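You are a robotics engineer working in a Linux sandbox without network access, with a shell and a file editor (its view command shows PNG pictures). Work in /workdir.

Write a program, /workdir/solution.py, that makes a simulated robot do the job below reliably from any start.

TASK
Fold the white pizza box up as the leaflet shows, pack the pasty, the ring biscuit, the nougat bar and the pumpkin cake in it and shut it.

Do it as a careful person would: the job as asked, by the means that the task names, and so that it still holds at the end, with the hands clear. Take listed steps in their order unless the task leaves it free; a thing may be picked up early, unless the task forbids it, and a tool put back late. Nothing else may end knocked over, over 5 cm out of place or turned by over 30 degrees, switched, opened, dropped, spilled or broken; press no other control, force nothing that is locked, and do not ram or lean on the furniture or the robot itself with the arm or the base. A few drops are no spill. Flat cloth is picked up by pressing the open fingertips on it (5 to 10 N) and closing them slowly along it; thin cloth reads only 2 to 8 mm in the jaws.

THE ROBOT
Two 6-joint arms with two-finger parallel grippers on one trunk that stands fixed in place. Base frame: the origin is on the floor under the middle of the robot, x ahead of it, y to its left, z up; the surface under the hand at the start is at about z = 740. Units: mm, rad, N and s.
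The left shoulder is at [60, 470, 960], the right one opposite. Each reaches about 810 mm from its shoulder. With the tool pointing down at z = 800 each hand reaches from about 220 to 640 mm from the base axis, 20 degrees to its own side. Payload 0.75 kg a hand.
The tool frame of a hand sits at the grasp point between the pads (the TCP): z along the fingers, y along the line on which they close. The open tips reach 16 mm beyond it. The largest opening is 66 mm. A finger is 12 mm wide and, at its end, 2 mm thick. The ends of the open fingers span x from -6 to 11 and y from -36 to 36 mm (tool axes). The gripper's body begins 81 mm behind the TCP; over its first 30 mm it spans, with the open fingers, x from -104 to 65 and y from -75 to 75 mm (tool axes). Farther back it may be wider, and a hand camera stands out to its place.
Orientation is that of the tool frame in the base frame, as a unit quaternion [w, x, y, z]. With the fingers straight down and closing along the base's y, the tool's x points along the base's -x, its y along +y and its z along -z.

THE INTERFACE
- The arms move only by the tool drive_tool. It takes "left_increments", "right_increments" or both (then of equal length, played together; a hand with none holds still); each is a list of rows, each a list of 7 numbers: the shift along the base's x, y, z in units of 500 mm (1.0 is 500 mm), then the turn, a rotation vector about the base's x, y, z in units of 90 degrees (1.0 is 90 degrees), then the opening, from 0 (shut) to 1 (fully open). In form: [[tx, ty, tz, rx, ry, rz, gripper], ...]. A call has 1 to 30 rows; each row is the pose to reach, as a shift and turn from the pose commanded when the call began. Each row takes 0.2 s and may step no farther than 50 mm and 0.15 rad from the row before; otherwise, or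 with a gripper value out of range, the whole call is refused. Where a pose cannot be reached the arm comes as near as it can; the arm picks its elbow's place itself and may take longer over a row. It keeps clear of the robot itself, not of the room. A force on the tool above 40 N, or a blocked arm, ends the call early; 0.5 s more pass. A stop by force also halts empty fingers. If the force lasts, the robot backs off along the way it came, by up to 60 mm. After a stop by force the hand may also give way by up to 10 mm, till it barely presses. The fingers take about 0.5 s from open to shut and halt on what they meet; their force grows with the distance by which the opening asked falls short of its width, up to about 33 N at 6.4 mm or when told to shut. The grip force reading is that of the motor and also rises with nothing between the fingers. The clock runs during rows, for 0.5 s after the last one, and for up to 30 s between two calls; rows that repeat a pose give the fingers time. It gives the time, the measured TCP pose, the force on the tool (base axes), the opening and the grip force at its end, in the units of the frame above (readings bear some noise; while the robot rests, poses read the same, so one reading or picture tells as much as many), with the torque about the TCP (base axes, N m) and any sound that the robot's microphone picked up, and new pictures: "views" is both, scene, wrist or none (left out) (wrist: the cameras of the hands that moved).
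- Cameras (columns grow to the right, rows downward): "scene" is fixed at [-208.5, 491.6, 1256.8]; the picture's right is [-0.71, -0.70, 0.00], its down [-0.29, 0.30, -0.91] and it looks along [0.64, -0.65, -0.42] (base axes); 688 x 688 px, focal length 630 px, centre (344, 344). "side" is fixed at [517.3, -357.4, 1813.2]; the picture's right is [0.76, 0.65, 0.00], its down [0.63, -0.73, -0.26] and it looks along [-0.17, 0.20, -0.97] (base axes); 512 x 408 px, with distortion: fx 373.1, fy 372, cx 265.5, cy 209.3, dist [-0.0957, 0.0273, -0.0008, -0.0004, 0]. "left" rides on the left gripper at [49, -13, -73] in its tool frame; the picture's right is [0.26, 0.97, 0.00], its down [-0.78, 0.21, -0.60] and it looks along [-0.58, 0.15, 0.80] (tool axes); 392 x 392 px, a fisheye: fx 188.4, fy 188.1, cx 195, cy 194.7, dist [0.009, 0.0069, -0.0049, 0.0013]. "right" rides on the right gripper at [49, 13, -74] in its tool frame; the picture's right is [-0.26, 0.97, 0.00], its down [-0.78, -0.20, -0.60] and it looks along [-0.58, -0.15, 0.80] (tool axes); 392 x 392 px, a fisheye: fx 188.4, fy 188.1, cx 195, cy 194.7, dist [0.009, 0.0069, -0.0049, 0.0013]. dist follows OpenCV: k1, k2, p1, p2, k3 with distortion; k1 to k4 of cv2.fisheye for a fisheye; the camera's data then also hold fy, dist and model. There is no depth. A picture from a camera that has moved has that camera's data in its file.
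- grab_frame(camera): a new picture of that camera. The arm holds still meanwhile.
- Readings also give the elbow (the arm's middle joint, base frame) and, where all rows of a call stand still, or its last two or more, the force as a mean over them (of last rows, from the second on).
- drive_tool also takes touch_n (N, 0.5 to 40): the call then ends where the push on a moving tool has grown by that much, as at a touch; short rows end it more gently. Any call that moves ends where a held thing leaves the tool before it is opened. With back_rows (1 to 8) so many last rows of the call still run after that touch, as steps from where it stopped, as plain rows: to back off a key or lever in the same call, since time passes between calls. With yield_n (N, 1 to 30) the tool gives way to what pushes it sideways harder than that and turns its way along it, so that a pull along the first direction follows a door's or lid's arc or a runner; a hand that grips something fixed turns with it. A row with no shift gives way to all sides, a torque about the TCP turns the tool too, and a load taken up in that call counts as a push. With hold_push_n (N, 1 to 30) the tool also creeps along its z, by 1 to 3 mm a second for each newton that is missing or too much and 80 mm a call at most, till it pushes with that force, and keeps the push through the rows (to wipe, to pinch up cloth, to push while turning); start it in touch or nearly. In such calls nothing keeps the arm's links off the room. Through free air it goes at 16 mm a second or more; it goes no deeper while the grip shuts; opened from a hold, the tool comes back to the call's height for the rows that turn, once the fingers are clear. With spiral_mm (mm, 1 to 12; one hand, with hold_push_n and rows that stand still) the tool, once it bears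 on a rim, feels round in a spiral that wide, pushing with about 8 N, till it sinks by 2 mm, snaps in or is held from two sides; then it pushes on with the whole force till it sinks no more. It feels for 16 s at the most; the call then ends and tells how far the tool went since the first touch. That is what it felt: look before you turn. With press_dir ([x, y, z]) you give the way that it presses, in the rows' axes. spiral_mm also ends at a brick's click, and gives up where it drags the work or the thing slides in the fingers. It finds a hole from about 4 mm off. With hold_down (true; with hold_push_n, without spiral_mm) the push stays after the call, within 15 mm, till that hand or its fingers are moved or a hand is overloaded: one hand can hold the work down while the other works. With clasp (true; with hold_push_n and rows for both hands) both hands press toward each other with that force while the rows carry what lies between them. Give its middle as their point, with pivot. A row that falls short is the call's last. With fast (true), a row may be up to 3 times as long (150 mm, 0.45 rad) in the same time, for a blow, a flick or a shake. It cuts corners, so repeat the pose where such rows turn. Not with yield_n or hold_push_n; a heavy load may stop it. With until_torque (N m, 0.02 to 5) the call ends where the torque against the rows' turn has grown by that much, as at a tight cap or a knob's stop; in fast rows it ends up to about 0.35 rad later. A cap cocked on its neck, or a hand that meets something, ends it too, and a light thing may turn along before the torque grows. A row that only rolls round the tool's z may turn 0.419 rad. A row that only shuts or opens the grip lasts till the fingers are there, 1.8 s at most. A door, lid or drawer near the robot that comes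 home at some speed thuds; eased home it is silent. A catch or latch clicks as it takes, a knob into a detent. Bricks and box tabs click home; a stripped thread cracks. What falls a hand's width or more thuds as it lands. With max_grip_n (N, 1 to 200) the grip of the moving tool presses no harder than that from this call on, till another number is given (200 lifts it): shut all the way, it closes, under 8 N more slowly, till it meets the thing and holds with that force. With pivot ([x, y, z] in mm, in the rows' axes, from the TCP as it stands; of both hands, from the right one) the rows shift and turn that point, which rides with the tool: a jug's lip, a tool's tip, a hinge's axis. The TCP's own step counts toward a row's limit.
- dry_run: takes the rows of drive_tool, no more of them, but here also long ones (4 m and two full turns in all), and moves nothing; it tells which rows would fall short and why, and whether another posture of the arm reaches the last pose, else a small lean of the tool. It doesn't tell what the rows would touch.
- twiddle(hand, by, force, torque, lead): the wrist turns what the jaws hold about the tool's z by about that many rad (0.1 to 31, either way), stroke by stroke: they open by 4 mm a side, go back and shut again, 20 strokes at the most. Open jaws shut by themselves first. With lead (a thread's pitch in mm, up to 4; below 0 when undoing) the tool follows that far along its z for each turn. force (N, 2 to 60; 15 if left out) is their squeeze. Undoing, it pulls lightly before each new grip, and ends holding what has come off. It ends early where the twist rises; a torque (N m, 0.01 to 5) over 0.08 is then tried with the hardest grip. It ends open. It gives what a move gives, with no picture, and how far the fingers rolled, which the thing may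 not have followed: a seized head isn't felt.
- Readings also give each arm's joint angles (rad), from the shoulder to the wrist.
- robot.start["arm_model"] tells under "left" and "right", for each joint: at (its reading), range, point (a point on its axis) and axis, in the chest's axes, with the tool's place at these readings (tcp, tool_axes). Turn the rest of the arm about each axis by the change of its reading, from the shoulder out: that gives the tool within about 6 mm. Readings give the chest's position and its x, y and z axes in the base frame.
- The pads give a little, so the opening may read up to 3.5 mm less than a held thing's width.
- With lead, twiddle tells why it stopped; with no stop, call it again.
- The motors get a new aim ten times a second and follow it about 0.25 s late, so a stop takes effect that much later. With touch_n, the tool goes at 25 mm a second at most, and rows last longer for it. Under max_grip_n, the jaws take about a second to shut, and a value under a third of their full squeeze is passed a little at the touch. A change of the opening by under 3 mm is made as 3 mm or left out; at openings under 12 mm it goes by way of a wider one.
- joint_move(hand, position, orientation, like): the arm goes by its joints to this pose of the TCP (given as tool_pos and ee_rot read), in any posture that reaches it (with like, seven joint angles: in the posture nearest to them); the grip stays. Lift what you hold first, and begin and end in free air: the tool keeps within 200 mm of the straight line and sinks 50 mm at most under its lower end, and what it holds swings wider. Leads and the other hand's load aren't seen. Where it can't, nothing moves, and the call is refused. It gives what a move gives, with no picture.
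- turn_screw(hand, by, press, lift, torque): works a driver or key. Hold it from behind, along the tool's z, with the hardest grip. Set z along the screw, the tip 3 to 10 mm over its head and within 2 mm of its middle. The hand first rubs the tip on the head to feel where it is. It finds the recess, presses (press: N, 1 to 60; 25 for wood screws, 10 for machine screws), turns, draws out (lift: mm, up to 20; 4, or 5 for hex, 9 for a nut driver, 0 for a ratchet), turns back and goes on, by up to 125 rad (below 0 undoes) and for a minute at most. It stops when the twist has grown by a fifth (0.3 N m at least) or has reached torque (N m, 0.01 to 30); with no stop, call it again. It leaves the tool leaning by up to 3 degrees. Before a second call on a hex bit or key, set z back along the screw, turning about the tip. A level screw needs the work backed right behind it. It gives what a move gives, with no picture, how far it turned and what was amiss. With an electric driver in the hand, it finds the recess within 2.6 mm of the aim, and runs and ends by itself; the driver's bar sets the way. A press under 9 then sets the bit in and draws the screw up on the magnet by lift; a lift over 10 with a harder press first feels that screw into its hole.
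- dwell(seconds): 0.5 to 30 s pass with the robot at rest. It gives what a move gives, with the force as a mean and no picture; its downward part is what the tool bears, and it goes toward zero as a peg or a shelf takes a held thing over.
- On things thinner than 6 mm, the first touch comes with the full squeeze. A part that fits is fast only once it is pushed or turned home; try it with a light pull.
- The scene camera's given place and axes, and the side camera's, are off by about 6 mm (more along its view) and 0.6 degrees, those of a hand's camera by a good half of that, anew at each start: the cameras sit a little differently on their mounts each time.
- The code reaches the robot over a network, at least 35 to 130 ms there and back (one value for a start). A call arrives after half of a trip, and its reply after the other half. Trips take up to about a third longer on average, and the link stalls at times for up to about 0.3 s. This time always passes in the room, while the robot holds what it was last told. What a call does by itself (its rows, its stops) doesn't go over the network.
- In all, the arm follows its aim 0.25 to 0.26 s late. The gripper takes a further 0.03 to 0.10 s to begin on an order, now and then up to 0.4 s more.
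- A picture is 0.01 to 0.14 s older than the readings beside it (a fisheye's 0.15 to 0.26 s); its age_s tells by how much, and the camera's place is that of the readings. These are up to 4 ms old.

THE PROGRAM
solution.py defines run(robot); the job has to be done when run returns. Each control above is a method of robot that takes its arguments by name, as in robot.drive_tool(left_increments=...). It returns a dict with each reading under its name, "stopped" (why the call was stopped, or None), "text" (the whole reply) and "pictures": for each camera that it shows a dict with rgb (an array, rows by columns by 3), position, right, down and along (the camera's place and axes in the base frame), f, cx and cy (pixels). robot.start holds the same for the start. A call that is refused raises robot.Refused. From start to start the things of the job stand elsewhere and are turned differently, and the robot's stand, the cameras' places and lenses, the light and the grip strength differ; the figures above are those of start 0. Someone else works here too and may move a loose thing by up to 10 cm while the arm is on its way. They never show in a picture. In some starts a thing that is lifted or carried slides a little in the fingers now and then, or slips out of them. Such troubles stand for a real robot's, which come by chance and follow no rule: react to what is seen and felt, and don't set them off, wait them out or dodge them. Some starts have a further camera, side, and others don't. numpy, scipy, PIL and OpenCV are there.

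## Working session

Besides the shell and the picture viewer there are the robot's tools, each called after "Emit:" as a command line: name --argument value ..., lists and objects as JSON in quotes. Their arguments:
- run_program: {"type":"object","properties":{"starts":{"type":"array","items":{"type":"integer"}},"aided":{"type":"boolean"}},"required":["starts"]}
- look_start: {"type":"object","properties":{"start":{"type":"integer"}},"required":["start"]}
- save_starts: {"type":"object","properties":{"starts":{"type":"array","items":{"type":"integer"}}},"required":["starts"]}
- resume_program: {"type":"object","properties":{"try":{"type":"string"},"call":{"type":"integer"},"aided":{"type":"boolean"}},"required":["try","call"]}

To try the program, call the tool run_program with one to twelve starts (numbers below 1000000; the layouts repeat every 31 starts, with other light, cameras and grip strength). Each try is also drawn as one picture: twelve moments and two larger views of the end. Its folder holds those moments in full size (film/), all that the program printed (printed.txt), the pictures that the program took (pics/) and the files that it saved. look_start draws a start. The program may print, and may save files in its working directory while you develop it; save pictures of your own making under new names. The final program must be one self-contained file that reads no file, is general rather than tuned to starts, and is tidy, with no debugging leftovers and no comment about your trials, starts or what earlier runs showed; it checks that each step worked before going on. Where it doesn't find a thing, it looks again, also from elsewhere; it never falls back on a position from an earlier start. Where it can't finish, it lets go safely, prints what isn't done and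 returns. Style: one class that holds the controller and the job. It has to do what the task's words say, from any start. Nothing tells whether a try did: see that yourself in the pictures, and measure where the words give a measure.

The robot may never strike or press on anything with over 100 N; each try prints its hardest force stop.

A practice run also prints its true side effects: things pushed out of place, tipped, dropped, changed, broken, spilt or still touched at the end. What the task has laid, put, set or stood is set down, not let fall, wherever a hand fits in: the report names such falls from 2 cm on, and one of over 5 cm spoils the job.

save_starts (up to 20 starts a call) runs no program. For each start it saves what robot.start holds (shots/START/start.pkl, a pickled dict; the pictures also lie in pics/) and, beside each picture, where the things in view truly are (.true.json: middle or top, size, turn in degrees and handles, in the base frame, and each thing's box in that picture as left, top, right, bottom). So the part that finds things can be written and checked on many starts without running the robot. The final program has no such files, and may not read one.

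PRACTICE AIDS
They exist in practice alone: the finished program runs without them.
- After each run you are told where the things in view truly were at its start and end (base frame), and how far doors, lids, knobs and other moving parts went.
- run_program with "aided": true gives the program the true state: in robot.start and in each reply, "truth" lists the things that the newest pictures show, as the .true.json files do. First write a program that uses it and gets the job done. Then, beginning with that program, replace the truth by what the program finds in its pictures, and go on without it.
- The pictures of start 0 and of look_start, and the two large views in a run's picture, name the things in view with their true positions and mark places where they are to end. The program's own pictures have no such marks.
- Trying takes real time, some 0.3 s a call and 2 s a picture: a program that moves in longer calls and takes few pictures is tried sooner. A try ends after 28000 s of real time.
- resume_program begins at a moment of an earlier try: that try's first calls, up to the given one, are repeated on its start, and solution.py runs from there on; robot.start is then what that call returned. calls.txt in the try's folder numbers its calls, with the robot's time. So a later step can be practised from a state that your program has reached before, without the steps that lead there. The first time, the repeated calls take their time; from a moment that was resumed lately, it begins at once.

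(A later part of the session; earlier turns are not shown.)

```bash
cd /workdir; cat dev/p_geo.py
```

```text
"""Folds the pizza box, packs the four foods in it and shuts it.

Units are mm, N and s; angles of panels and of the hand's lean are in degrees. Poses are 4 x 4 matrices.
The box frame has its origin under the middle of the base, x toward the left side and y toward the front wall.
"""
import re
from functools import partial

import cv2
import numpy as np
from scipy.ndimage import map_coordinates
from scipy.optimize import least_squares
from scipy.spatial.transform import Rotation

rad, deg, norm = np.radians, np.degrees, np.linalg.norm
TABLE = 740.0
DOWN = np.diag([-1.0, 1.0, -1.0])


# ---------------------------------------------------------------- geometry

def rx(a):
    return np.array([[1, 0, 0], [0, np.cos(a), -np.sin(a)], [0, np.sin(a), np.cos(a)]])


def ry(a):
    return np.array([[np.cos(a), 0, np.sin(a)], [0, 1, 0], [-np.sin(a), 0, np.cos(a)]])


def rz(a):
    return np.array([[np.cos(a), -np.sin(a), 0], [np.sin(a), np.cos(a), 0], [0, 0, 1]])


def rexp(vector):
    return cv2.Rodrigues(np.array(vector, float))[0]


def rlog(R):
    return Rotation.from_matrix(R).as_rotvec()


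def pose(R=np.eye(3), p=(0, 0, 0)):
    T = np.eye(4)
    T[:3, :3], T[:3, 3] = R, p
    return T


def planar(x, y, angle, z=0.0):
    return pose(rz(rad(angle)), [x, y, z])


def heading(T):
    return deg(np.arctan2(T[1, 0], T[0, 0]))


def twist(x):
    """The pose of a shift x[:3] and a turn x[3:6]."""
    return pose(rexp(x[3:6]), x[:3])


def untwist(T):
    return np.r_[T[:3, 3], rlog(T[:3, :3])]


def inv(T):
    return pose(T[:3, :3].T, -T[:3, :3].T @ T[:3, 3])


def apply(T, points):
    return np.asarray(points, float) @ T[:3, :3].T + T[:3, 3]


def unit(v):
    return np.asarray(v, float) / (norm(v, axis=-1, keepdims=True) + 1e-12)


def lifted(points, z):
    points = np.asarray(points, float)
    return np.concatenate([points, np.full(points.shape[:-1] + (1,), z)], -1)


def apart(A, B):
    """Distance and angle (rad) between two poses."""
    return norm(A[:3, 3] - B[:3, 3]), norm(rlog(B[:3, :3] @ A[:3, :3].T))


def blend(A, B, s):
    return pose(rexp(rlog(B[:3, :3] @ A[:3, :3].T) * s) @ A[:3, :3], A[:3, 3] + (B[:3, 3] - A[:3, 3]) * s)


def between(A, B, step, turn):
    """Poses from A (left out) to B in steps no longer than step and turn (rad)."""
    d, a = apart(A, B)
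    n = int(max(d / step, a / turn)) + 1
    return [blend(A, B, i / n) for i in range(1, n + 1)]


# ---------------------------------------------------------------- arms

SIGN = {'left': -1, 'right': 1}
OTHER = {'left': 'right', 'right': 'left'}
SHOULDER = {'left': np.array([60, 470, 960.0]), 'right': np.array([60, -470, 960.0])}
UPPER_ARM, FOREARM, HAND = np.array([59.55, 0, 300]), 300.0, 199.7
LIMITS = np.array([[-3.054, 3.054], [-1.815, 1.2217], [0.035, 3.106], [-3.054, 3.054], [-1.832, 2.199],
                   [-3.054, 3.054]])
BAND = np.array([3.5, 9.5, 9, 4, 5.5, 3]) * 1e-3      # rad by which friction makes each joint trail
SAG = np.array([0, 55, 23, 80, 85, 0]) * 1e-3         # rad of sag for each metre of the hand's lever
STIFFNESS = np.array([150, 210, 210, 100, 150, 100.0])  # N m / rad
# Spread of an arm's unknown errors: joint zeros, place of its base, place of its camera.
ARM_SPREAD = np.r_[[0.04] * 6, [3.0] * 3, [0.006] * 3, [3.5] * 3, [0.007] * 3]
TIP = np.array([2.5, 0, 16])                          # between the fingertips, in the tool frame
OPEN = 66.0
PRESS = 20.0                                          # N with which a fingertip holds the card down
# Corners of a finger in the tool frame, y counted outward from its pad's end.
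FINGER = np.array([[x, y, z] for xs, ys, z in (((-2, 7), (0, 2), 16), ((-27, 27), (5, 24), -41),
                                               ((-27, 27), (5, 40), -70)) for x in xs for y in ys], float)


def chain(hand, q):
    """Tool pose, and a point on and the direction of each joint's axis."""
    s = SIGN[hand]
    R1 = rz(s * q[0])
    R2 = R1 @ ry(q[1])
    R3 = R2 @ ry(q[2])
    R4 = R3 @ rz(s * q[3])
    R5 = R4 @ ry(q[4])
    elbow = SHOULDER[hand] + R2 @ UPPER_ARM
    wrist = elbow + R3[:, 2] * FOREARM
    points = np.array([SHOULDER[hand], SHOULDER[hand], elbow, wrist, wrist, wrist])
    axes = np.array([s * R1[:, 2], R1[:, 1], R1[:, 1], s * R3[:, 2], R4[:, 1], s * R5[:, 2]])
    return pose(R5 @ rz(s * q[5]), wrist + R5[:, 2] * HAND), points, axes


def forward(hand, q):
    return chain(hand, q)[0]


def jacobian(hand, q):
    T, points, axes = chain(hand, q)
    return np.cross(axes, T[:3, 3] - points).T


def levers(hand, q):
    """The lever (m) of the hand's weight about each joint."""
    T, points, axes = chain(hand, q)
    return (np.cross((T[:3, 3] + points[3]) / 2 - points, [0, 0, -1]) * axes).sum(1) / 1000


def inverse(hand, T):
    """Joint angles with the elbow up, or None where the pose is too far."""
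    s = SIGN[hand]
    w = T[:3, 3] - T[:3, 2] * HAND - SHOULDER[hand]
    d, upper, bend = norm(w), norm(UPPER_ARM), np.arctan2(UPPER_ARM[0], UPPER_ARM[2])
    if not 150 < d < upper + FOREARM:
        return None
    azimuth = np.arctan2(w[1], w[0])
    q1 = np.arctan2(np.hypot(w[0], w[1]), w[2]) - np.arccos((upper**2 + d**2 - FOREARM**2) / (2 * upper * d)) - bend
    q2 = np.pi - np.arccos((upper**2 + FOREARM**2 - d**2) / (2 * FOREARM * upper)) + bend
    M = (rz(azimuth) @ ry(q1 + q2)).T @ T[:3, :3]
    return np.array([s * azimuth, q1, q2, s * np.arctan2(M[1, 2], M[0, 2]), np.arccos(np.clip(M[2, 2], -1, 1)),
                     s * np.arctan2(M[2, 1], -M[2, 0])])


def true_tool(hand, q, errors):
    return pose(rexp(errors[9:12]), errors[6:9]) @ forward(hand, q + errors[:6])


# ---------------------------------------------------------------- the blank

def mirrored(outline):
    return [(-u, v) for u, v in outline][::-1]


HALF_WIDTH, HALF_LENGTH, WALL, CARD = 91.3, 95.6, 50.8, 2.0
SIDE = [(HALF_WIDTH, -92.8), (142.1, -92.8), (142.1, 92.8), (HALF_WIDTH, 92.8)]
FRONT_EAR = [(94, 92.8), (140.6, 92.8), (140.6, 132.5), (129.5, 153.2), (94, 153.2)]
BACK_EAR = [(94, -92.8), (94, -149.2), (129.5, -149.2), (140.6, -128.5), (140.6, -92.8)]
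TABBED_EDGE = [(85.8, 201.4), (69, 201.4), (67, 203.7), (34, 203.7), (32, 201.4)]
WING = [(87.1, -151), (87.1, -322.5), (131, -305), (131, -197.4), (124.5, -183.5), (115, -169.5), (103, -157.5)]
# Each panel of the flat blank: parent, a point on its crease, the crease's direction, outline (anticlockwise).
PANELS = {
    'base': (None, (0, 0), (1, 0), [(-HALF_WIDTH, -HALF_LENGTH), (HALF_WIDTH, -HALF_LENGTH),
                                    (HALF_WIDTH, HALF_LENGTH), (-HALF_WIDTH, HALF_LENGTH)]),
    'left side': ('base', (HALF_WIDTH, 0), (0, -1), SIDE),
    'right side': ('base', (-HALF_WIDTH, 0), (0, 1), mirrored(SIDE)),
    'left front ear': ('left side', (117, 92.8), (1, 0), FRONT_EAR),
    'right front ear': ('right side', (-117, 92.8), (1, 0), mirrored(FRONT_EAR)),
    'left back ear': ('left side', (117, -92.8), (-1, 0), BACK_EAR),
    'right back ear': ('right side', (-117, -92.8), (-1, 0), mirrored(BACK_EAR)),
    'front wall': ('base', (0, HALF_LENGTH), (1, 0),
                   [(-92.3, HALF_LENGTH), (92.3, HALF_LENGTH), (92.3, 146.3), (-92.3, 146.3)]),
    'wall top': ('front wall', (0, 146.3), (1, 0), [(-89.4, 146.3), (89.4, 146.3), (89.4, 152), (-89.4, 152)]),
    'inner wall': ('wall top', (0, 152), (1, 0), [(-89.4, 152), (89.4, 152)] + TABBED_EDGE + mirrored(TABBED_EDGE)),
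    'back wall': ('base', (0, -HALF_LENGTH), (-1, 0),
                  [(-92.3, -146.3), (92.3, -146.3), (92.3, -HALF_LENGTH), (-92.3, -HALF_LENGTH)]),
    'lid': ('back wall', (0, -146.3), (-1, 0), [(-87.1, -329), (87.1, -329), (87.1, -146.3), (-87.1, -146.3)]),
    'left lid wing': ('lid', (87.1, -237), (0, -1), WING),
    'right lid wing': ('lid', (-87.1, -237), (0, 1), mirrored(WING)),
    'lid flap': ('lid', (0, -329), (-1, 0), [(-71.6, -371), (71.6, -371), (83, -329), (-83, -329)]),
}


def panel_poses(angles):
    """Where each panel goes from its place in the flat blank, for these angles of the creases."""
    poses = {'base': np.eye(4)}
    for name, (parent, point, axis, _) in PANELS.items():
        if parent:
            R, p = rexp(lifted(axis, 0) * rad(angles.get(name, 0.0))), lifted(point, CARD / 2)
            poses[name] = poses[parent] @ pose(R, p - R @ p)
    return poses


def crease(name):
    """The frame of a panel's crease in the flat blank: x runs out along the panel, z up."""
    _, point, axis, _ = PANELS[name]
    return planar(*point, deg(np.arctan2(axis[0], -axis[1])))


def astride(x, y, z, lean, opening, turn, tilt=0.0):
    """Tool pose in a crease's frame with the inner fingertip at x, y, z and the other one outward of it.

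    lean tips the hand inward, tilt along the crease; turn (1 or -1) picks the way round.
    """
    R = rx(-rad(tilt)) @ ry(-rad(lean)) @ rz(rad(90 * turn)) @ DOWN
    return pose(R, np.array([x, y, z]) - R @ (TIP + [0, turn * opening / 2, 0]))


def springback(peak):
    """The angle at which a crease rests after it was bent so far."""
    return max(0.595 * (peak - 14.5), 0.0)


def pushing_gap(length, inside, angle, lean):
    """The opening at which the outer finger holds a panel at an angle, the inner one being so far inside its crease."""
    x, z = rz(-rad(lean))[:2, :2] @ [inside + length * np.cos(rad(angle)), length * np.sin(rad(angle))]
    return max(x - z * np.tan(rad(6)), (inside * np.sin(rad(angle)) + CARD / 2) / np.sin(rad(angle - lean)))


def along_outline(outline, step):
    """Points along a polygon, with its direction at each."""
    corners = np.array(outline, float)
    points, directions = [], []
    for a, b in zip(corners, np.roll(corners, -1, 0)):
        n = max(int(norm(b - a) / step), 1)
        points += [a + (b - a) * (i + 0.5) / n for i in range(n)]
        directions += [unit(b - a)] * n
    return np.array(points), np.array(directions)


def dense(outline):
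    corners = np.array(outline, float)
    return np.vstack([np.linspace(a, b, 8, endpoint=False) for a, b in zip(corners, np.roll(corners, -1, 0))])


RIMS = [along_outline(panel[3], 5.0) for panel in PANELS.values()]
RIM_PANEL = np.concatenate([[i] * len(points) for i, (points, _) in enumerate(RIMS)])
RIM_POINT, RIM_DIRECTION = (np.vstack(part) for part in zip(*RIMS))
FACES = {name: lifted(dense(panel[3]), CARD / 2) for name, panel in PANELS.items()}


# ---------------------------------------------------------------- pictures

def camera_pose(picture):
    u, _, v = np.linalg.svd(np.array([picture['right'], picture['down'], picture['along']], float).T)
    return pose(u @ v, picture['position'])


def project(picture, X):
    """Pixels of points given in the camera's frame."""
    if picture.get('model') == 'fisheye':
        k = picture['dist']
        r = np.hypot(X[..., 0], X[..., 1]) + 1e-9
        t = np.minimum(np.arctan2(r, X[..., 2]), 1.5)
        scale = t * np.polyval([k[3], k[2], k[1], k[0], 1], t * t) / r
        x, y = X[..., 0] * scale, X[..., 1] * scale
    else:
        z = np.maximum(X[..., 2], 1.0)
        x, y = X[..., 0] / z, X[..., 1] / z
        if picture.get('model'):
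            k1, k2, p1, p2, k3 = picture['dist']
            r2 = np.minimum(x * x + y * y, 1.5)
            scale = np.polyval([k3, k2, k1, 1], r2)
            x, y = (x * scale + 2 * p1 * x * y + p2 * (r2 + 2 * x * x),
                    y * scale + p1 * (r2 + 2 * y * y) + 2 * p2 * x * y)
    return np.stack([picture['f'] * x + picture['cx'], picture.get('fy', picture['f']) * y + picture['cy']], -1)


def in_view(picture, px, margin=6):
    rows, columns = picture['rgb'].shape[:2]
    ok = (px > margin).all(-1) & (px[..., 0] < columns - 1 - margin) & (px[..., 1] < rows - 1 - margin)
    if 'clear' in picture:
        ok &= map_coordinates(picture['clear'], [px[..., 1], px[..., 0]], order=0) > 0
    return ok


def clear_part(picture, tool, gap):
    """The part of a hand camera's picture that its own gripper doesn't hide; tool is in the camera's frame."""
    clear = np.zeros(picture['rgb'].shape[:2], np.uint8)
    cv2.circle(clear, (int(picture['cx']), int(picture['cy'])), 203, 1, -1)
    for side in (1, -1):
        corners = FINGER * [1, side, 1] + [0, side * gap / 2, 0]
        edges = np.linspace(corners[:-4], corners[4:], 5).reshape(-1, 3)
        cv2.fillConvexPoly(clear, cv2.convexHull(np.int32(project(picture, apply(tool, edges)))), 0)
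    rail = project(picture, apply(tool, [[0, y, -66] for y in np.linspace(-110, 110, 23)]))
    cv2.fillPoly(clear, [np.int32(np.vstack([rail, [[rail[-1, 0], 999], [rail[0, 0], 999]]]))], 0)
    return cv2.erode(clear, np.ones((7, 7), np.uint8))


def sample(image, px):
    return map_coordinates(image, [px[..., 1], px[..., 0]], order=1, mode='nearest')


def channels(picture):
    """Red, green and blue, lightly smoothed."""
    return np.moveaxis(cv2.GaussianBlur(picture['rgb'].astype(np.float32), (0, 0), 0.7), 2, 0)


def top_view(picture, camera, frame, xs, ys):
    """The picture laid on the x-y plane of a frame (rows follow ys), and where it shows that plane."""
    px = project(picture, apply(inv(camera) @ frame, lifted(np.dstack(np.meshgrid(xs, ys)), 0))).astype(np.float32)
    image = cv2.remap(picture['rgb'].astype(np.float32), px[..., 0], px[..., 1], cv2.INTER_LINEAR)
    return image, in_view(picture, px)


def box_mask(picture, T, angles, zoom=2):
    """The box's silhouette, T being its pose in the camera's frame."""
    mask = np.zeros(np.array(picture['rgb'].shape[:2]) * zoom, np.uint8)
    for name, P in panel_poses(angles).items():
        px = (project(picture, apply(T @ P, FACES[name])) + 0.5) * zoom - 0.5
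        cv2.fillPoly(mask, [np.int32(np.clip(px, -9000, 9000) * 8)], 1, shift=3)
    return mask


def rim_points(T, angles, panel, points):
    P = T @ np.array(list(panel_poses(angles).values()))
    return np.einsum('nij,nj->ni', P[panel, :3, :3], points) + P[panel, :3, 3]


def silhouette(picture, T, angles):
    """Points of the panels' rims that lie on the silhouette: panel, place in the blank, pixel, outward normal."""
    eyes = np.array([inv(T @ P)[2, 3] for P in panel_poses(angles).values()])
    points = np.c_[RIM_POINT, np.where(eyes[RIM_PANEL] > 1, CARD - 0.3, 0.3)]
    seen = rim_points(T, angles, RIM_PANEL, points)
    px = project(picture, seen)
    ahead = project(picture, rim_points(T, angles, RIM_PANEL, points + lifted(RIM_DIRECTION, 0))) - px
    normal = unit(np.c_[ahead[:, 1], -ahead[:, 0]])
    mask = box_mask(picture, T, angles).astype(np.float32)
    cover = sample(mask, (px[:, None] + normal[:, None] * np.array([-6, -4, -2, 2, 4, 6])[:, None] + 0.25) * 2)
    before, behind = cover[:, :3].mean(1), cover[:, 3:].mean(1)
    normal *= np.sign(before - behind)[:, None]
    spaced = np.diff(np.floor(np.cumsum(norm(ahead, axis=1)) * 2), prepend=-1) > 0
    steep = unit(seen) @ T[:3, 2] < -0.36
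    ok = (np.abs(before - behind) > 0.9) & in_view(picture, px) & spaced & steep
    return RIM_PANEL[ok], points[ok], px[ok], normal[ok]


def card_edges(red, blue, px, normal, reach):
    """Along each normal, the offset of the clearest step from white card to table, and whether there is one."""
    s = np.arange(-reach - 4, reach + 4.01, 0.5)
    line = px[:, None] + normal[:, None] * s[None, :, None]
    r, b = sample(red, line), sample(blue, line)
    whiteness = b / (r + 8)
    fall = b[:, 2:-6] - b[:, 6:-2]
    likely = (r[:, 8:] > 0.4 * r[:, :-8]) & (r[:, 8:] > 50) & (whiteness[:, :-8] > whiteness[:, 8:] + 0.06)
    score = fall * likely * (1 - 0.3 * np.abs(s[4:-4]) / reach)
    rows, best = np.arange(len(px))[:, None], 4 + np.argmax(score[:, 4:-4], 1)[:, None]
    near = np.arange(-3, 4)
    weight = np.maximum(fall[rows, best + near] - 0.4 * fall[rows, best], 0)
    offset = s[best[:, 0] + 4] + (weight * near * 0.5).sum(1) / (weight.sum(1) + 1e-6)
    return offset, score[rows, best][:, 0] > 14


def fit_outline(picture, place, spread, reaches):
    """Fits the box's silhouette to a picture.

    place(x) gives the box's pose in the camera's frame and its angles; x starts at zero, with this spread.
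    Returns x, its information matrix, the number of points that lie on an edge, and their share of all.
    """
    red, _, blue = channels(picture)
    spread = np.r_[spread, 0.4]                       # the last one: pixels by which glare widens the card
    x, information, hits, share = np.zeros(len(spread)), np.eye(len(spread)), 0, 0.0
    for reach in reaches:
        panel, points, px, normal = silhouette(picture, *place(x[:-1] * spread[:-1]))
        if len(px) < 20:
            break
        offset, found = card_edges(red, blue, px, normal, reach)
        target, tried = px + normal * offset[:, None], len(px)
        found &= in_view(picture, target)
        panel, points, target, normal = panel[found], points[found], target[found], normal[found]

        def misses(y):
            at = project(picture, rim_points(*place(y[:-1] * spread[:-1]), panel, points))
            return ((at - target) * normal).sum(1) + y[-1] * spread[-1]

        miss = misses(x)
        J = np.array([misses(x + 0.02 * e) - miss for e in np.eye(len(x))]).T / 0.02
        step = np.zeros(len(x))
        for scale in np.maximum(reach * np.array([0.6, 0.4, 0.25, 0.17, 0.17, 0.17]), 0.5):
            weight = 1 / (1 + ((miss + J @ step) / scale) ** 2) / (0.6 + scale) ** 2
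            information = J.T @ (J * weight[:, None])
            step = np.linalg.solve(information + np.eye(len(x)), -J.T @ (miss * weight) - x)
        x = x + step
        hits = int((np.abs(miss + J @ step) < 1).sum())
        share = hits / tried
    covariance = np.linalg.inv(information + np.diag([1e-6] * (len(x) - 1) + [1])) * np.outer(spread, spread)
    return x[:-1] * spread[:-1], covariance[:-1, :-1], hits, share


def box_candidates(picture, camera, angles, count=4):
    """Places on the table where the picture looks most like the box, best first."""
    cell = 8.0
    xs, ys = np.arange(-150, 1150, cell), np.arange(-1000, 600, cell)
    image, seen = top_view(picture, camera, planar(0, 0, 0, TABLE), xs, ys)
    seen &= image[..., 0] > 70
    if seen.sum() < 500:
        return []
    whiteness = image[..., 2] / (image[..., 0] + 8)
    low, high = np.percentile(whiteness[seen], [25, 95])
    card = (np.clip(3 * (2 * whiteness - low - high) / (high - low + 0.05), -1, 1) * seen).astype(np.float32)
    shapes = [apply(P, FACES[name])[:, :2] for name, P in panel_poses(angles).items()]
    size, found = 53, []
    for angle in range(-60, 61, 4):
        inside = np.zeros((2 * size + 1,) * 2, np.uint8)
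        for shape in shapes:
            cv2.fillPoly(inside, [np.int32((shape @ rz(rad(angle))[:2, :2].T / cell + size) * 8)], 1, shift=3)
        around = cv2.dilate(inside, np.ones((9, 9), np.uint8)) - inside
        score = cv2.filter2D(card, -1, np.float32(inside / inside.sum() - around / around.sum()),
                             borderType=cv2.BORDER_CONSTANT)
        row, column = np.unravel_index(np.argmax(score), score.shape)
        found.append((score[row, column], planar(xs[column], ys[row], angle, TABLE)))
    best = []
    for _, B in sorted(found, key=lambda item: -item[0]):
        if all(apart(B, other)[0] > 40 or apart(B, other)[1] > 0.12 for other in best):
            best.append(B)
    return best[:count]
```

```bash
cd /workdir; cat dev/p_ctl.py
```

```text
class Trouble(Exception):
    """A step can't be done or didn't work."""


class Packer:
    """Controls both arms and does the job."""

    def __init__(self, robot):
        self.robot = robot
        self.now = {}                                     # the latest readings
        self.note(robot.start)
        self.errors = {hand: np.zeros(18) for hand in SIGN}
        self.mount = {hand: inv(self.read(hand)) @ camera_pose(robot.start['pictures'][hand]) for hand in SIGN}
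        self.command = {hand: self.read(hand) for hand in SIGN}
        self.aim = {hand: self.read(hand) for hand in SIGN}
        self.opening = {hand: OPEN for hand in SIGN}
        self.drift = {hand: np.zeros(6) for hand in SIGN}  # which way each joint went last, -1 to 1
        self.bias = {hand: np.zeros(6) for hand in SIGN}
        self.unsure = set(SIGN)                           # hands whose commanded pose is known only roughly
        self.box = None
        self.angles = {}

    # ------------------------------------------------------------ moving the arms

    def note(self, reply):
        self.now.update({key: value for key, value in reply.items() if key != 'pictures'})

    def call(self, control, **arguments):
        reply = getattr(self.robot, control)(**arguments)
        self.note(reply)
        return reply

    def read(self, hand):
        w, x, y, z = self.now[hand + '_ee_rot']
        return pose(Rotation.from_quat([x, y, z, w]).as_matrix(), self.now[hand + '_tool_pos'])

    def gap(self, hand):
        return self.now[hand + '_finger_gap']

    def joints(self, hand):
        """The joint readings, refined by the finer reading of the tool's position."""
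        q = np.delete(self.now[hand + '_joint angles'], 2)
        J, miss = jacobian(hand, q), self.now[hand + '_tool_pos'] - forward(hand, q)[:3, 3]
        return q + J.T @ np.linalg.solve(J @ J.T + 400 * np.eye(3), miss)

    def tool(self, hand):
        return true_tool(hand, self.joints(hand), self.errors[hand])

    def camera(self, hand):
        return self.tool(hand) @ self.mount[hand] @ twist(self.errors[hand][12:])

    def reach(self, hand, T):
        """Joint readings at which the tool truly is at T, or None."""
        errors = self.errors[hand]
        q = inverse(hand, inv(twist(errors[6:12])) @ T)
        if q is None:
            return None
        q -= errors[:6]
        return q if ((q > LIMITS[:, 0] + 0.05) & (q < LIMITS[:, 1] - 0.05)).all() and q[2] > 0.35 else None

    def solve(self, hand, T):
        q = self.reach(hand, T)
        if q is None:
            raise Trouble(f'the {hand} hand can not reach {T[:3, 3].round()}')
        return q

    def strain(self, hand, path):
        """How far the wrist has to roll for a path; infinite where the arm can't follow it."""
        qs = [self.reach(hand, T) for T in path]
        if any(q is None for q in qs) or np.ptp([q[5] for q in qs]) > 3.3:
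            return np.inf
        return max(abs(q[5]) for q in qs)

    def synchronise(self, hand):
        """Rises a little by a joint move, after which the commanded pose is known exactly."""
        T = planar(0, 0, 0, 10) @ self.read(hand)
        x, y, z, w = Rotation.from_matrix(T[:3, :3]).as_quat()
        self.call('joint_move', hand=hand, position=T[:3, 3].tolist(), orientation=[w, x, y, z],
                  like=list(self.now[hand + '_joint angles']))
        self.command[hand] = T
        self.aim[hand] = self.tool(hand)
        self.unsure.discard(hand)

    def drive(self, hand, commands, openings, **options):
        """Sends commanded poses as rows. Returns why it was stopped, or None.

        Card sliding out of the fingers stops a call too, but is no reason to give up the move.
        """
        rows, last = [], self.command[hand]
        for T, opening in zip(commands, openings):
            rows += [(step, opening) for step in between(last, T, 45, 0.14)]
            last = T
        while rows:
            start, part = self.command[hand], rows[:30]
            increments = [[*((T[:3, 3] - start[:3, 3]) / 500), *(rlog(T[:3, :3] @ start[:3, :3].T) / (np.pi / 2)),
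                           float(np.clip(opening / OPEN, 0, 1))] for T, opening in part]
            stopped = self.call('drive_tool', **{hand + '_increments': increments}, **options)['stopped']
            if not stopped:
                (self.command[hand], self.opening[hand]), rows = part[-1], rows[30:]
                continue
            row = re.search(r'row (\d+)', stopped)
            done = min(int(row[1]), len(part)) if row else len(part)
            self.opening[hand], kept = part[done - 1][1], self.command[OTHER[hand]]
            for each in SIGN:
                self.command[each] = forward(each, self.joints(each) - SAG * levers(each, self.joints(each)))
                self.unsure.add(each)
            if 'left the tool' not in stopped:
                return stopped
            if apart(kept, self.command[OTHER[hand]])[0] > 8:
                self.drive(OTHER[hand], [kept], [self.opening[OTHER[hand]]])
            last = rows[min(done, len(rows) - 1)]
            rows = [(T, last[1]) for T in between(self.command[hand], last[0], 45, 0.14)] + rows[done + 1:]
        return None

    def follow(self, hand, path, openings=None, press=None, onward=False, learn=False, **options):
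        """Takes the tool along true poses, making up for the joints' sag and friction.

        press is the downward force for each pose (or one for all); onward starts from the last aim instead of
        from where the tool is; learn corrects later moves by how this one ended.
        """
        openings = [self.opening[hand]] * len(path) if openings is None else list(openings)
        previous = self.solve(hand, self.aim[hand]) if onward else self.joints(hand)
        commands, run = [], np.zeros(6)
        for T, force in zip(path, np.broadcast_to(0 if press is None else press, len(path))):
            q = self.solve(hand, T)
            step, previous = q - previous, q
            self.drift[hand] = np.clip(self.drift[hand] + step / 0.0012, -1, 1)
            run = np.where(run * step < 0, 0, run) + step
            lever = levers(hand, q)
            band = (BAND + [0, 0.023 * lever[1], 0, 0, 0, 0]) * (1 if press is None else 0.7)
            aim = q - SAG * lever + self.bias[hand] - jacobian(hand, q)[2] * force / 1000 / STIFFNESS
            commands.append(forward(hand, aim + band * self.drift[hand]))
        self.aim[hand] = path[-1]
        if press is None:
            self.drift[hand] *= 0.3
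            commands += [commands[-1], forward(hand, aim + band * self.drift[hand])]
            openings += openings[-1:] * 2
        stopped = self.drive(hand, commands, openings, **options)
        if learn and not stopped:
            self.bias[hand] += np.clip(q - self.joints(hand), -0.01, 0.01) * 0.6 * (np.abs(run) > 0.002)
        return stopped

    def line(self, hand, T, opening=None, step=25, hold=0, **options):
        start = self.aim[hand] if options.get('onward') else self.tool(hand)
        path = between(start, T, step, 0.09) + [T] * hold
        return self.follow(hand, path, None if opening is None else [opening] * len(path), **options)

    def settle(self, hand, T, tolerance=1.0):
        for _ in range(3):
            if norm((self.tool(hand) - T)[:2, 3]) > tolerance:
                self.follow(hand, [T], learn=True)

    def travel(self, hand, T, opening=None, over=100):
        """Goes to T, crossing at least so high above the table."""
        here = self.tool(hand)
        opening = self.opening[hand] if opening is None else opening
        if norm((T - here)[:2, 3]) < 60 and apart(here, T)[1] < 0.6:
            stopped = self.line(hand, T, opening)
        else:
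            first, last = here.copy(), T.copy()
            first[2, 3], last[2, 3] = max(here[2, 3], TABLE + over), max(T[2, 3], TABLE + over)
            q0 = self.reach(hand, first)
            q0, q1 = self.joints(hand) if q0 is None else q0, self.solve(hand, last)
            n = int(max(apart(first, last)[0] / 35, np.abs(q1 - q0).max() / 0.12)) + 1
            path = []
            for s in np.linspace(0, 1, n + 1):
                F = true_tool(hand, q0 + (q1 - q0) * s, self.errors[hand])
                level = planar(0, 0, 0, first[2, 3] + (last - first)[2, 3] * s - F[2, 3]) @ F
                path.append(F if self.reach(hand, level) is None else level)
            path = [blend(here, path[0], 0.5)] + path + [blend(last, T, 0.5), T]
            stopped = self.follow(hand, path, [self.opening[hand]] * 2 + [opening] * (len(path) - 2))
        if stopped or apart(self.tool(hand), T)[0] > 15:
            self.synchronise(hand)
            raise Trouble(f'the {hand} hand was held up on its way')

    def park(self, hand):
        self.travel(hand, pose(DOWN, [330, -350 * SIGN[hand], TABLE + 230]), over=160)
```

```bash
cd /workdir; cat dev/p_see.py; cat dev/p_job.py; cat dev/har.py
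```

```text
    # ------------------------------------------------------------ calibrating

    def picture(self, name):
        """A new picture of a camera, and where that camera is."""
        return self.view(name, self.call('grab_frame', camera=name)['pictures'][name])

    def view(self, name, picture):
        if name not in SIGN:
            return picture, camera_pose(picture)
        return dict(picture, clear=clear_part(picture, inv(self.mount[name]), self.gap(name))), self.camera(name)

    def fit_freely(self, picture, camera, box):
        """The box's pose in the camera's frame, trusting neither: pose, covariance, hits, share."""
        start = inv(camera) @ box
        x, _, _, _ = fit_outline(picture, lambda x: (twist(x[:6]) @ start @ planar(*x[6:]), self.angles),
                                 [8] * 3 + [0.04] * 3 + [20, 20, 4], (22, 15, 10, 6))
        start = twist(x[:6]) @ start @ planar(*x[6:])
        x, covariance, hits, share = fit_outline(picture, lambda x: (twist(x) @ start, self.angles),
                                                 [10] * 3 + [0.04] * 3, (4, 3, 3))
        return twist(x) @ start, covariance, hits, share

    def search_box(self, views):
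        """Finds the box anywhere on the table, roughly. Returns whether it did."""
        best = (0, None)
        for picture, camera in views:
            for box in box_candidates(picture, camera, self.angles, 3):
                T, _, hits, share = self.fit_freely(picture, camera, box)
                found = camera @ T
                if share > 0.45 and hits > best[0] and found[2, 2] > 0.98 and abs(found[2, 3] - TABLE) < 45:
                    best = (hits, planar(*found[:2, 3], heading(found), TABLE))
        if best[0] > 80:
            self.box = best[1]
        return best[0] > 80

    def adjust(self, sights):
        """Fits the arms' errors and the box's place to sights of the box. Returns each sight's misfit."""
        hands = sorted({sight[0] for sight in sights})
        whiten = [np.linalg.inv(np.linalg.cholesky(covariance + np.diag([0.4] * 3 + [0.0015] * 3) ** 2))
                  for _, _, _, covariance in sights]

        def residuals(x):
            box = planar(*x[:3], TABLE)
            errors = dict(zip(hands, x[3:].reshape(-1, 18) * ARM_SPREAD))
            parts = []
            for (hand, q, T, _), W in zip(sights, whiten):
                camera = true_tool(hand, q, errors[hand]) @ self.mount[hand] @ twist(errors[hand][12:])
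                parts.append(W @ untwist(T @ inv(box) @ camera))
            return np.concatenate(parts + [x[3:]])

        x = np.concatenate([self.box[:2, 3], [heading(self.box)]] + [self.errors[hand] / ARM_SPREAD for hand in hands])
        fit = least_squares(residuals, x, loss='soft_l1', f_scale=2.0, max_nfev=30)
        self.box = planar(*fit.x[:3], TABLE)
        self.errors.update(zip(hands, fit.x[3:].reshape(-1, 18) * ARM_SPREAD))
        return norm(fit.fun[:6 * len(sights)].reshape(-1, 6), axis=1)

    def viewpoints(self, hand):
        """Varied tool poses from which a hand's camera sees the blank."""
        if hand == 'right':
            anchor = self.box
            plan = [(0, -60, 210, 0, 0, 0), (0, 40, 150, -45, 0, 25), (-20, 60, 170, -90, -25, 0),
                    (0, -40, 130, -90, 28, 0), (0, -150, 150, -110, 0, -20), (-40, -260, 140, 20, 0, 0),
                    (0, -250, 150, 90, -15, -20), (-20, -120, 130, 90, 28, 0), (0, -30, 140, 100, -28, 0),
                    (0, 20, 140, 140, 0, -25), (-30, -80, 130, 170, 0, 0), (-60, -30, 130, 0, -10, -30)]
        else:
            front = apply(self.box, [0, 120, 0])
            anchor = planar(np.clip(front[0] - 40, 300, 420), max(front[1] + 40, 20), 0, TABLE)
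            plan = [(0, 80, 230, -90, 0, 0), (-40, 0, 150, -60, 0, 10), (0, -60, 130, -20, -10, 25),
                    (40, -70, 150, -130, -25, 25), (0, -40, 130, -90, 10, 30), (100, 60, 190, -110, -20, 10),
                    (-40, 120, 180, -75, 10, -10), (-20, -80, 140, -160, -10, 30)]
        for x, y, height, turn, lean_x, lean_y in plan:
            R = rexp(rad([-lean_y, lean_x, 0])) @ rz(rad(turn)) @ DOWN
            p = apply(anchor, [x, y, height])
            p[0] = max(p[0], 290 - min(lean_x, 0) * 1.5)
            for _ in range(8):
                if self.reach(hand, pose(R, p)) is not None:
                    yield pose(R, p)
                    break
                p[:2] += 15 * unit((SHOULDER[hand] - p)[:2])

    def calibrate(self):
        """Learns from pictures of the flat blank how the hands truly stand against their readings."""
        views = [self.view(name, picture) for name, picture in self.robot.start['pictures'].items()]
        for hand in SIGN:
            self.synchronise(hand)
        self.park('left')
        if not self.search_box(views):
            self.find_box()
        for _ in range(3):
            sights = []
            for hand in ('right', 'left'):
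                for T in list(self.viewpoints(hand)):
                    self.travel(hand, T)
                    picture, camera = self.picture(hand)
                    seen, covariance, hits, share = self.fit_freely(picture, camera, self.box)
                    if hits > 50 and share > 0.5:
                        sights.append((hand, self.joints(hand), seen, covariance))
                        misfit = self.adjust(sights)
                self.park(hand)
            good = [sight[0] for sight, miss in zip(sights, misfit) if miss < 6] if sights else []
            if good.count('right') >= 9 and good.count('left') >= 5:
                self.adjust([sight for sight, miss in zip(sights, misfit) if miss < 6])
                return
            self.errors = {hand: np.zeros(18) for hand in SIGN}
            self.find_box()
        raise Trouble('the pictures of the blank do not agree')

    def find_box(self):
        """Looks for the box all over the table, from several places."""
        for y in (-300, -120, -450):
            self.travel('right', pose(DOWN, [340, y, TABLE + 260]), over=160)
            if self.search_box([self.picture(name) for name in self.robot.start['pictures'] if name != 'left']):
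                return
        raise Trouble('the box is not to be seen')

    # ------------------------------------------------------------ working at a crease

    def best_turn(self, hand, paths):
        """Which of two ways round (1 or -1) suits the wrist for paths(turn)."""
        strain, turn = min((self.strain(hand, paths(turn)), turn) for turn in (1, -1))
        if not np.isfinite(strain):
            raise Trouble(f'the {hand} hand can not reach its work')
        return turn

    def land(self, hand, at, opening, force, high=75):
        """Sets a fingertip down and presses it on; at(height) gives the poses."""
        self.travel(hand, at(high), opening)
        self.line(hand, at(7), opening, step=18, learn=True)
        self.settle(hand, at(6))
        self.follow(hand, [at(z) for z in (3, 0, -1.5, -1.5, 0, 0)], press=np.array([0, 0, 0, 0, 0.6, 1]) * force)

    def leave(self, hand, at, high=75):
        self.follow(hand, [at(2), at(4), at(6)] + between(at(6), at(high), 25, 0.1))
        if hand in self.unsure:
            self.synchronise(hand)

    def work(self, hand, at, way, force, grip=15, pace=1.0):
        """Goes through (lean, opening) pairs with one fingertip pressed on; at(lean, opening) gives the poses."""
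        steps = [way[0]]
        for a, b in zip(way, way[1:]):
            n = int(max(abs(a[0] - b[0]) / 5, abs(a[1] - b[1]) / 4 - 0.3) / pace) + 1
            steps += list(np.linspace(a, b, n + 1)[1:])
        path = [at(*step) for step in steps[1:] + steps[-1:]]
        self.follow(hand, path, [step[1] for step in steps], press=force, max_grip_n=grip)

    def insist(self, hand, path, openings, force):
        """Follows a path against a resistance, aiming beyond it by what the soft joints give."""
        beyond = np.zeros(3)
        for T, opening in zip(path, openings):
            self.line(hand, pose(p=beyond) @ T, opening, step=5, hold=1, press=force, onward=True)
            beyond = np.clip(beyond + 0.8 * (T - self.tool(hand))[:3, 3], -22, 22)

    def straddle(self, name, inside, y, turn):
        """Poses with one fingertip on the card so far inside a crease, by lean, opening and height."""
        frame = self.box @ crease(name)
        return lambda lean, opening, z=0: frame @ astride(-inside, y, CARD + z, lean, opening, turn)

    def stroke(self, name, at, length, inside, squeeze, peak):
        """Pinches a low panel's edge against the pressed fingertip and rolls the hand, which bends the crease."""
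        hand, first, rest = 'right', -1.9, rad(self.angles[name])
        flat = rest < rad(4)
        height, out = length * np.sin(rest), length * np.cos(rest)
        width = inside + out + height * np.tan(rad(first - 6))
        self.follow(hand, [at(first, width)] * 6, [width - (7 if flat else 3)] * 6, press=PRESS, onward=True,
                    max_grip_n=10 if flat else squeeze)
        self.tell(f'close {width:.1f}', hand, name)
        gap = max(self.gap(hand), width - (4 if flat else 1))
        inside = max(inside + gap + 0.7 - width, 2)
        ahead = 0 if flat else np.arctan2(height, inside + out) - rad(first)

        def span(lean):
            a = ahead + rad(lean)
            return (inside * np.cos(a) + np.sqrt(length**2 - (inside * np.sin(a)) ** 2)) * np.cos(ahead)

        top = min(48, deg(np.arctan2(length * np.sin(rad(peak)), inside + length * np.cos(rad(peak))) - ahead) - 6)
        parts = [(np.linspace(first, top, 17)[1:], squeeze)]
        if flat:
            parts = [(first + np.cumsum([0.4, 0.4, 0.5, 0.5, 0.7, 0.9, 1.1, 1.3, 1.5, 1.5, 1.5, 1.7, 2]), 10),
                     (np.arange(14, 49, 2.0), squeeze)]
        for leans, grip in parts:
            widths = gap + span(leans) - span(first)
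            self.follow(hand, [at(*step) for step in zip(leans, widths)], [widths[-1] - (6 if flat else 4)] * len(leans),
                        press=PRESS, onward=True, max_grip_n=grip)
            self.tell(f'roll {leans[-1]:.0f} {widths[-1]:.1f}', hand, name)
            if self.gap(hand) < widths[-1] - 4.5:
                break
        self.work(hand, at, [(leans[-1], self.gap(hand)), (max(leans[-1] - 14, 0), min(self.gap(hand) + 9, OPEN)),
                             (-1, OPEN)], PRESS)

    def sweep(self, name, at, length, inside, peak, hold):
        """Closes the outer finger under a half-raised panel and leans over with it, up to an angle."""
        hand, way = 'right', [(-1, OPEN)]
        for angle in np.linspace(self.angles[name], peak, 8):
            lean = np.clip(angle - 65, -1, 50)
            way.append((lean, min(pushing_gap(length, inside, angle, lean), OPEN)))
        self.work(hand, at, way, PRESS, grip=10)
        if hold:
            self.call('dwell', seconds=hold)
        self.tell(f'swept {way[-1][1]:.1f}', hand, name)
        lean, gap = way[-1]
        self.work(hand, at, [way[-1], (max(lean - 8, -1), min(gap + 18, OPEN)), (-1, OPEN)], PRESS)

    def fold(self, name, length, peak, hold=0, y=0):
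        """Bends a panel up from the table and on to a peak angle, from which it springs back."""
        hand, squeeze, before = 'right', 4, -90
        turn = self.best_turn(hand, lambda turn: [self.straddle(name, 12, y, turn)(lean, 50) for lean in (-2, 25, 52)])
        for count in range(10):
            self.locate(hand)
            rest = self.angles[name]
            if rest > springback(peak) - 3:
                return
            squeeze, before = squeeze + (rest < before + 3), rest
            inside = min(62 - length * np.cos(rad(rest)), 45)
            at = self.straddle(name, inside, y, turn)
            self.land(hand, lambda z: at(-1.9, OPEN, z), OPEN, PRESS, 45 if count else 75)
            self.tell(f'down {inside:.1f} rest {rest:.0f}', hand, name)
            if rest < 34:
                self.stroke(name, at, length, inside, squeeze, peak)
            else:
                self.sweep(name, at, length, inside, min(peak, 115 + inside), hold if peak < 115 + inside else 0)
            self.leave(hand, lambda z: at(-1, OPEN, z), 45 if rest < 34 else 75)
        raise Trouble(f'the {name} does not come up')

    def nudge(self, name):
        """Pushes a side wall upright again."""
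        hand = 'right'
        self.locate(hand)
        turn = self.best_turn(hand, lambda turn: [self.straddle(name, 32, 0, turn)(lean, 50) for lean in (-2, 30)])
        at = self.straddle(name, 32, 0, turn)
        self.land(hand, lambda z: at(-1, OPEN, z), OPEN, PRESS)
        self.sweep(name, at, WALL, 32, 97, 2)
        self.leave(hand, lambda z: at(-1, OPEN, z))

    def drag(self, target):
        """Slides the box to a place on the table with both fingertips pressed on its base."""
        hand = 'right'

        def at(box, turn, z=0):
            return box @ planar(0, -35, 90) @ astride(-30, 0, CARD + z, 0, 60, turn)

        boxes = between(self.box, target, 14, 0.04) + [target]
        turn = self.best_turn(hand, lambda turn: [at(box, turn) for box in [self.box] + boxes])
        self.land(hand, lambda z: at(self.box, turn, z), 60, 12)
        self.follow(hand, [at(box, turn) for box in boxes], press=12)
        self.leave(hand, lambda z: at(target, turn, z))
        self.box = target

    def fold_ear(self, name):
        """Swings an ear in with one fingertip, turning about the other, which is pressed on the wall beside it."""
        hand, su, sv = 'right', 1 if 'left' in name else -1, 1 if 'front' in name else -1
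        way = np.array([(-5, 66), (-20, 48), (-12, 24), (30, 14), (70, 22), (74, 45), (72, 64)])
        self.locate(hand)
        splay, high = max(-self.angles[name] - 4, 0), 75

        def at(swing, opening, z=0, turn=None, out=0):
            frame = planar(su * (37.3 + out + 0.25 * max(z - 6, 0)), sv * 132.8, 90 - su * (90 + sv * swing))
            return self.box @ frame @ astride(0, 0, CARD + z, 3.5, opening, turn or chosen)

        chosen = self.best_turn(hand, lambda turn: [at(*step, turn=turn) for step in way])
        if splay:
            wide = partial(at, out=min(8 + 0.6 * splay, 30))
            self.land(hand, partial(wide, *way[0]), OPEN, PRESS)
            self.tell('wide down', hand, 'front wall')
            self.work(hand, wide, [way[0], (-5, 8), way[0]], PRESS, grip=20)
            self.tell('wide done', hand, 'front wall')
            self.follow(hand, [wide(*way[0], z) for z in (2, 4, 7)])
            high = 7
        self.land(hand, partial(at, *way[0]), OPEN, PRESS, high)
        self.tell('ear down', hand, 'front wall')
        for leg in zip(way, way[1:]):
            self.work(hand, at, leg, PRESS, grip=20, pace=0.8)
        self.call('dwell', seconds=4)
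        self.tell('ear peak', hand, 'front wall')
        self.work(hand, at, [way[-1], (60, 12)], PRESS, grip=20)
        self.leave(hand, partial(at, 60, 12))

    def roll_over(self):
        """The right hand stands the front wall up, the left one hooks the inner wall down, the right one shuts it."""
        name = 'front wall'
        self.locate('right')
        frame = self.box @ crease(name)
        turn = 1 if (frame @ astride(0, 0, 0, 0, 0, 1))[0, 0] < 0 else -1
        start = min(67 - 51.7 * np.cos(rad(self.angles[name])), 32)

        def cage(lean, opening, z=0, inside=start):
            return frame @ astride(-inside + np.clip(0.3 * (z - 8), 0, 10), -45, CARD + z, lean, opening, turn)

        def hook(x, z, opening):
            return frame @ astride(x, 50, z, -30, opening, -turn, 15)

        def holding(lean, angle=89, inside=start):
            return lean, min(pushing_gap(51.7, inside, angle, lean), OPEN)

        self.land('right', partial(cage, -1, OPEN), OPEN, PRESS, high=100)
        self.tell('down', 'right', name)
        self.work('right', cage, [(-1, OPEN), holding(0, 60), holding(8, 70), holding(22, 80), holding(35, 88),
                                  holding(45)], PRESS, grip=10)
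        self.tell('held', 'right', name)
        self.travel('left', hook(-30, 120, OPEN), OPEN, over=130)
        self.line('left', hook(-48, 84, OPEN), learn=True)
        self.settle('left', hook(-48, 80, OPEN))
        self.mark('over')
        beyond = np.zeros(3)
        for x, z, opening, force in ((-48, 64, 66, 0), (-48, 52, 66, 4), (-48, 46, 66, 9), (-48, 42, 66, 13),
                                     (-48, 38, 64, 16), (-47, 33, 60, 17), (-43, 27, 53, 13), (-37, 22, 45, 8),
                                     (-30, 18, 37, 6), (-25, 15, 31, 5), (-23, 14, 29, 4)):
            T = hook(x, z, opening)
            self.line('left', pose(p=beyond) @ T, opening, step=5, hold=1, press=force, onward=True, max_grip_n=20)
            beyond[:2] = np.clip(beyond + 0.5 * (T - self.tool('left'))[:3, 3], -12, 12)[:2]
            self.tell(f'{x} {z} {beyond}', 'left', name)
        self.mark('hooked')
        self.follow('right', [cage(*holding(45, 89, a), 0, a) for a in (start, 33, 35, 36)],
                    [holding(45, 89, a)[1] for a in (start, 33, 35, 36)], press=4, onward=True)
        self.tell('slid', 'right', name)
        self.work('right', partial(cage, inside=36), [holding(lean, 89, 36) for lean in (45, 30, 15, 0)], 10)
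        self.tell('upright', 'right', name)
        way = ((-27, 18, 40), (-30, 26, 46), (-28, 36, 52), (-24, 48, 54), (-18, 64, 54), (-8, 90, 54), (20, 140, 54))
        self.follow('left', [hook(*step) for step in way], [step[2] for step in way], onward=True)
        self.tell('left away', 'right', name)
        self.mark('away')
        for inside in (29, 23, 18, 14, 11, 8, 6):
            self.line('right', cage(0, inside + 1.5, 0, inside), inside + 1.5, step=3, hold=1, press=4, onward=True,
                      max_grip_n=20)
            self.tell(f'a {inside}', 'right', name)
        self.mark('shut')
"""dev harness round packer.Packer"""
from packer import *
import packer,pickle,time,traceback,base
np.set_printoptions(precision=1,suppress=True,linewidth=200)
OUTF=None
def say(*a):
    global OUTF
    if OUTF is None: OUTF=open('out.txt','w')
    print(*a,file=OUTF,flush=True)
SHORT={'left side':'Ls','right side':'Rs','left front ear':'Lf','right front ear':'Rf','left back ear':'Lb','right back ear':'Rb','front wall':'F','wall top':'A','inner wall':'B','back wall':'K','lid':'L','left lid wing':'Lw','right lid wing':'Rw','lid flap':'P'}
class Dev(Packer):
    show=();snap=True
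    def __init__(s,robot,state=None):
        Dev.last=s;s.truth={};s.n=0;s.log=[];s.states={}
        if state:
            s.robot=robot;s.now={};s.unsure=set();s.__dict__.update(pickle.load(open(f'/workdir/runs/{state[0]}/states.pkl','rb'))[state[1]]);s.note(robot.start)
        else: super().__init__(robot)
    def note(s,r):
        super().note(r)
        for t in r.get('truth',[]): s.truth[t['name']]=t
        if 'truth' in r: s.fresh={t['name']:t for t in r['truth']}
    def call(s,control,**k):
        r=super().call(control,**k);s.n+=1
        if r.get('stopped'): say('STOP',s.n,r['stopped'][:200])
        for l in r.get('text','').split('\n'):
            if 'short' in l or 'reach' in l or 'sound' in l or 'hear' in l or 'microphone' in l: say('TEXT',s.n,l[:200])
        return r
    def picture(s,name):
        p,c=super().picture(name)
        s.log.append(dict(name=name,p=p,cam=c,n=s.n,q={h:s.joints(h) for h in SIGN},tool={h:s.tool(h) for h in SIGN},gap={h:s.gap(h) for h in SIGN},truth=dict(s.truth),box=s.box,angles=dict(s.angles)));return p,c
    def mark(s,tag):
        s.states[s.n]=pickle.loads(pickle.dumps({k:v for k,v in s.__dict__.items() if k not in('robot','log','states','show')}));say('MARK',tag,s.n,'t',s.now['t'])
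    def tangles(s): return {n[16:]:t['now'] for n,t in s.truth.items() if 'now' in t}
    def tbox(s):
        F=getattr(s,'fresh',s.truth);W='white pizza box'
        if W not in F: return base.true_box(s.truth)
        b=F[W];a=rad((b['yaw'])%360-180);P=[[0,0]];Q=[b['centre'][:2]]
        for n,(par,pt,ax,_) in PANELS.items():
            t=F.get(W+' '+n)
            if t and (par=='base' or (abs(t['pivot'][2]-741)<.5 and n in('lid','lid flap','wall top','inner wall'))): P.append(pt);Q.append(t['pivot'][:2])
        P=np.array(P,float);Q=np.array(Q,float);p=P-P.mean(0);q=(Q-Q.mean(0))@rz(a)[:2,:2]
        a+=(p[:,0]*q[:,1]-p[:,1]*q[:,0]).sum()/((p*p).sum()+57**2)
        return pose(rz(a),[*(Q.mean(0)-rz(a)[:2,:2]@P.mean(0)),TABLE])
    def st(s,tag,hand='right',K=np.eye(4),flip=None):
        if 'white pizza box' not in s.truth: return say(tag,s.gap(hand),s.now[hand+'_force'])
        b=s.tbox();A=s.tangles();T=inv(b@K)@s.tool(hand);g=s.gap(hand);a,c=sorted([apply(T,TIP+[0,k*g/2,0]) for k in(1,-1)],key=lambda p:p[0])
        say(tag,a,c,'g',g,s.now[hand+'_grip_force'],'F',np.round(s.now[hand+'_force']),' '.join(f'{v}{A.get(k,0):.0f}'+'?'*('white pizza box '+k not in s.fresh) for k,v in SHORT.items() if v in s.show),'box',b[:2,3],round(heading(b)))
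    def locate(s,*a,**k):
        if a and a[0] in SIGN and s.snap: s.picture(a[0])
        s.box=s.tbox();s.angles.update(s.tangles())
    def tell(s,tag,hand,name): s.st(tag,hand,crease(name))
    def save(s): pickle.dump(s.log,open('log.pkl','wb'));pickle.dump(s.states,open('states.pkl','wb'))
def main(f):
    def run(robot):
        try: f(robot)
        except Exception: say(traceback.format_exc()[-600:])
        finally: Dev.last.save()
    return run
def adopt(robot,state):
    """a Dev from a state of the old framework (start 1, true gauge)"""
    import ctl
    c=Dev(robot,('036_start1',48));G=c.tbox0=base.true_box(pickle.load(open('/workdir/runs/036_start1/states.pkl','rb'))[48]['truth'])@inv(c.box)
    d=pickle.load(open(f'/workdir/runs/{state[0]}/states.pkl','rb'))[state[1]]
    c.truth=d['truth'];c.now.update(d['r']);c.note(robot.start);c.n=d['n']
    for h in SIGN: c.errors[h][6:12]=untwist(G@twist(c.errors[h][6:12]))
    c.command['right']=d['cmd']['right'];c.opening['right']=d['g']['right'];c.aim['right']=c.tool('right');c.bias['right']=d['bias']['right']
    c.synchronise('left');c.box=c.tbox();return c
```

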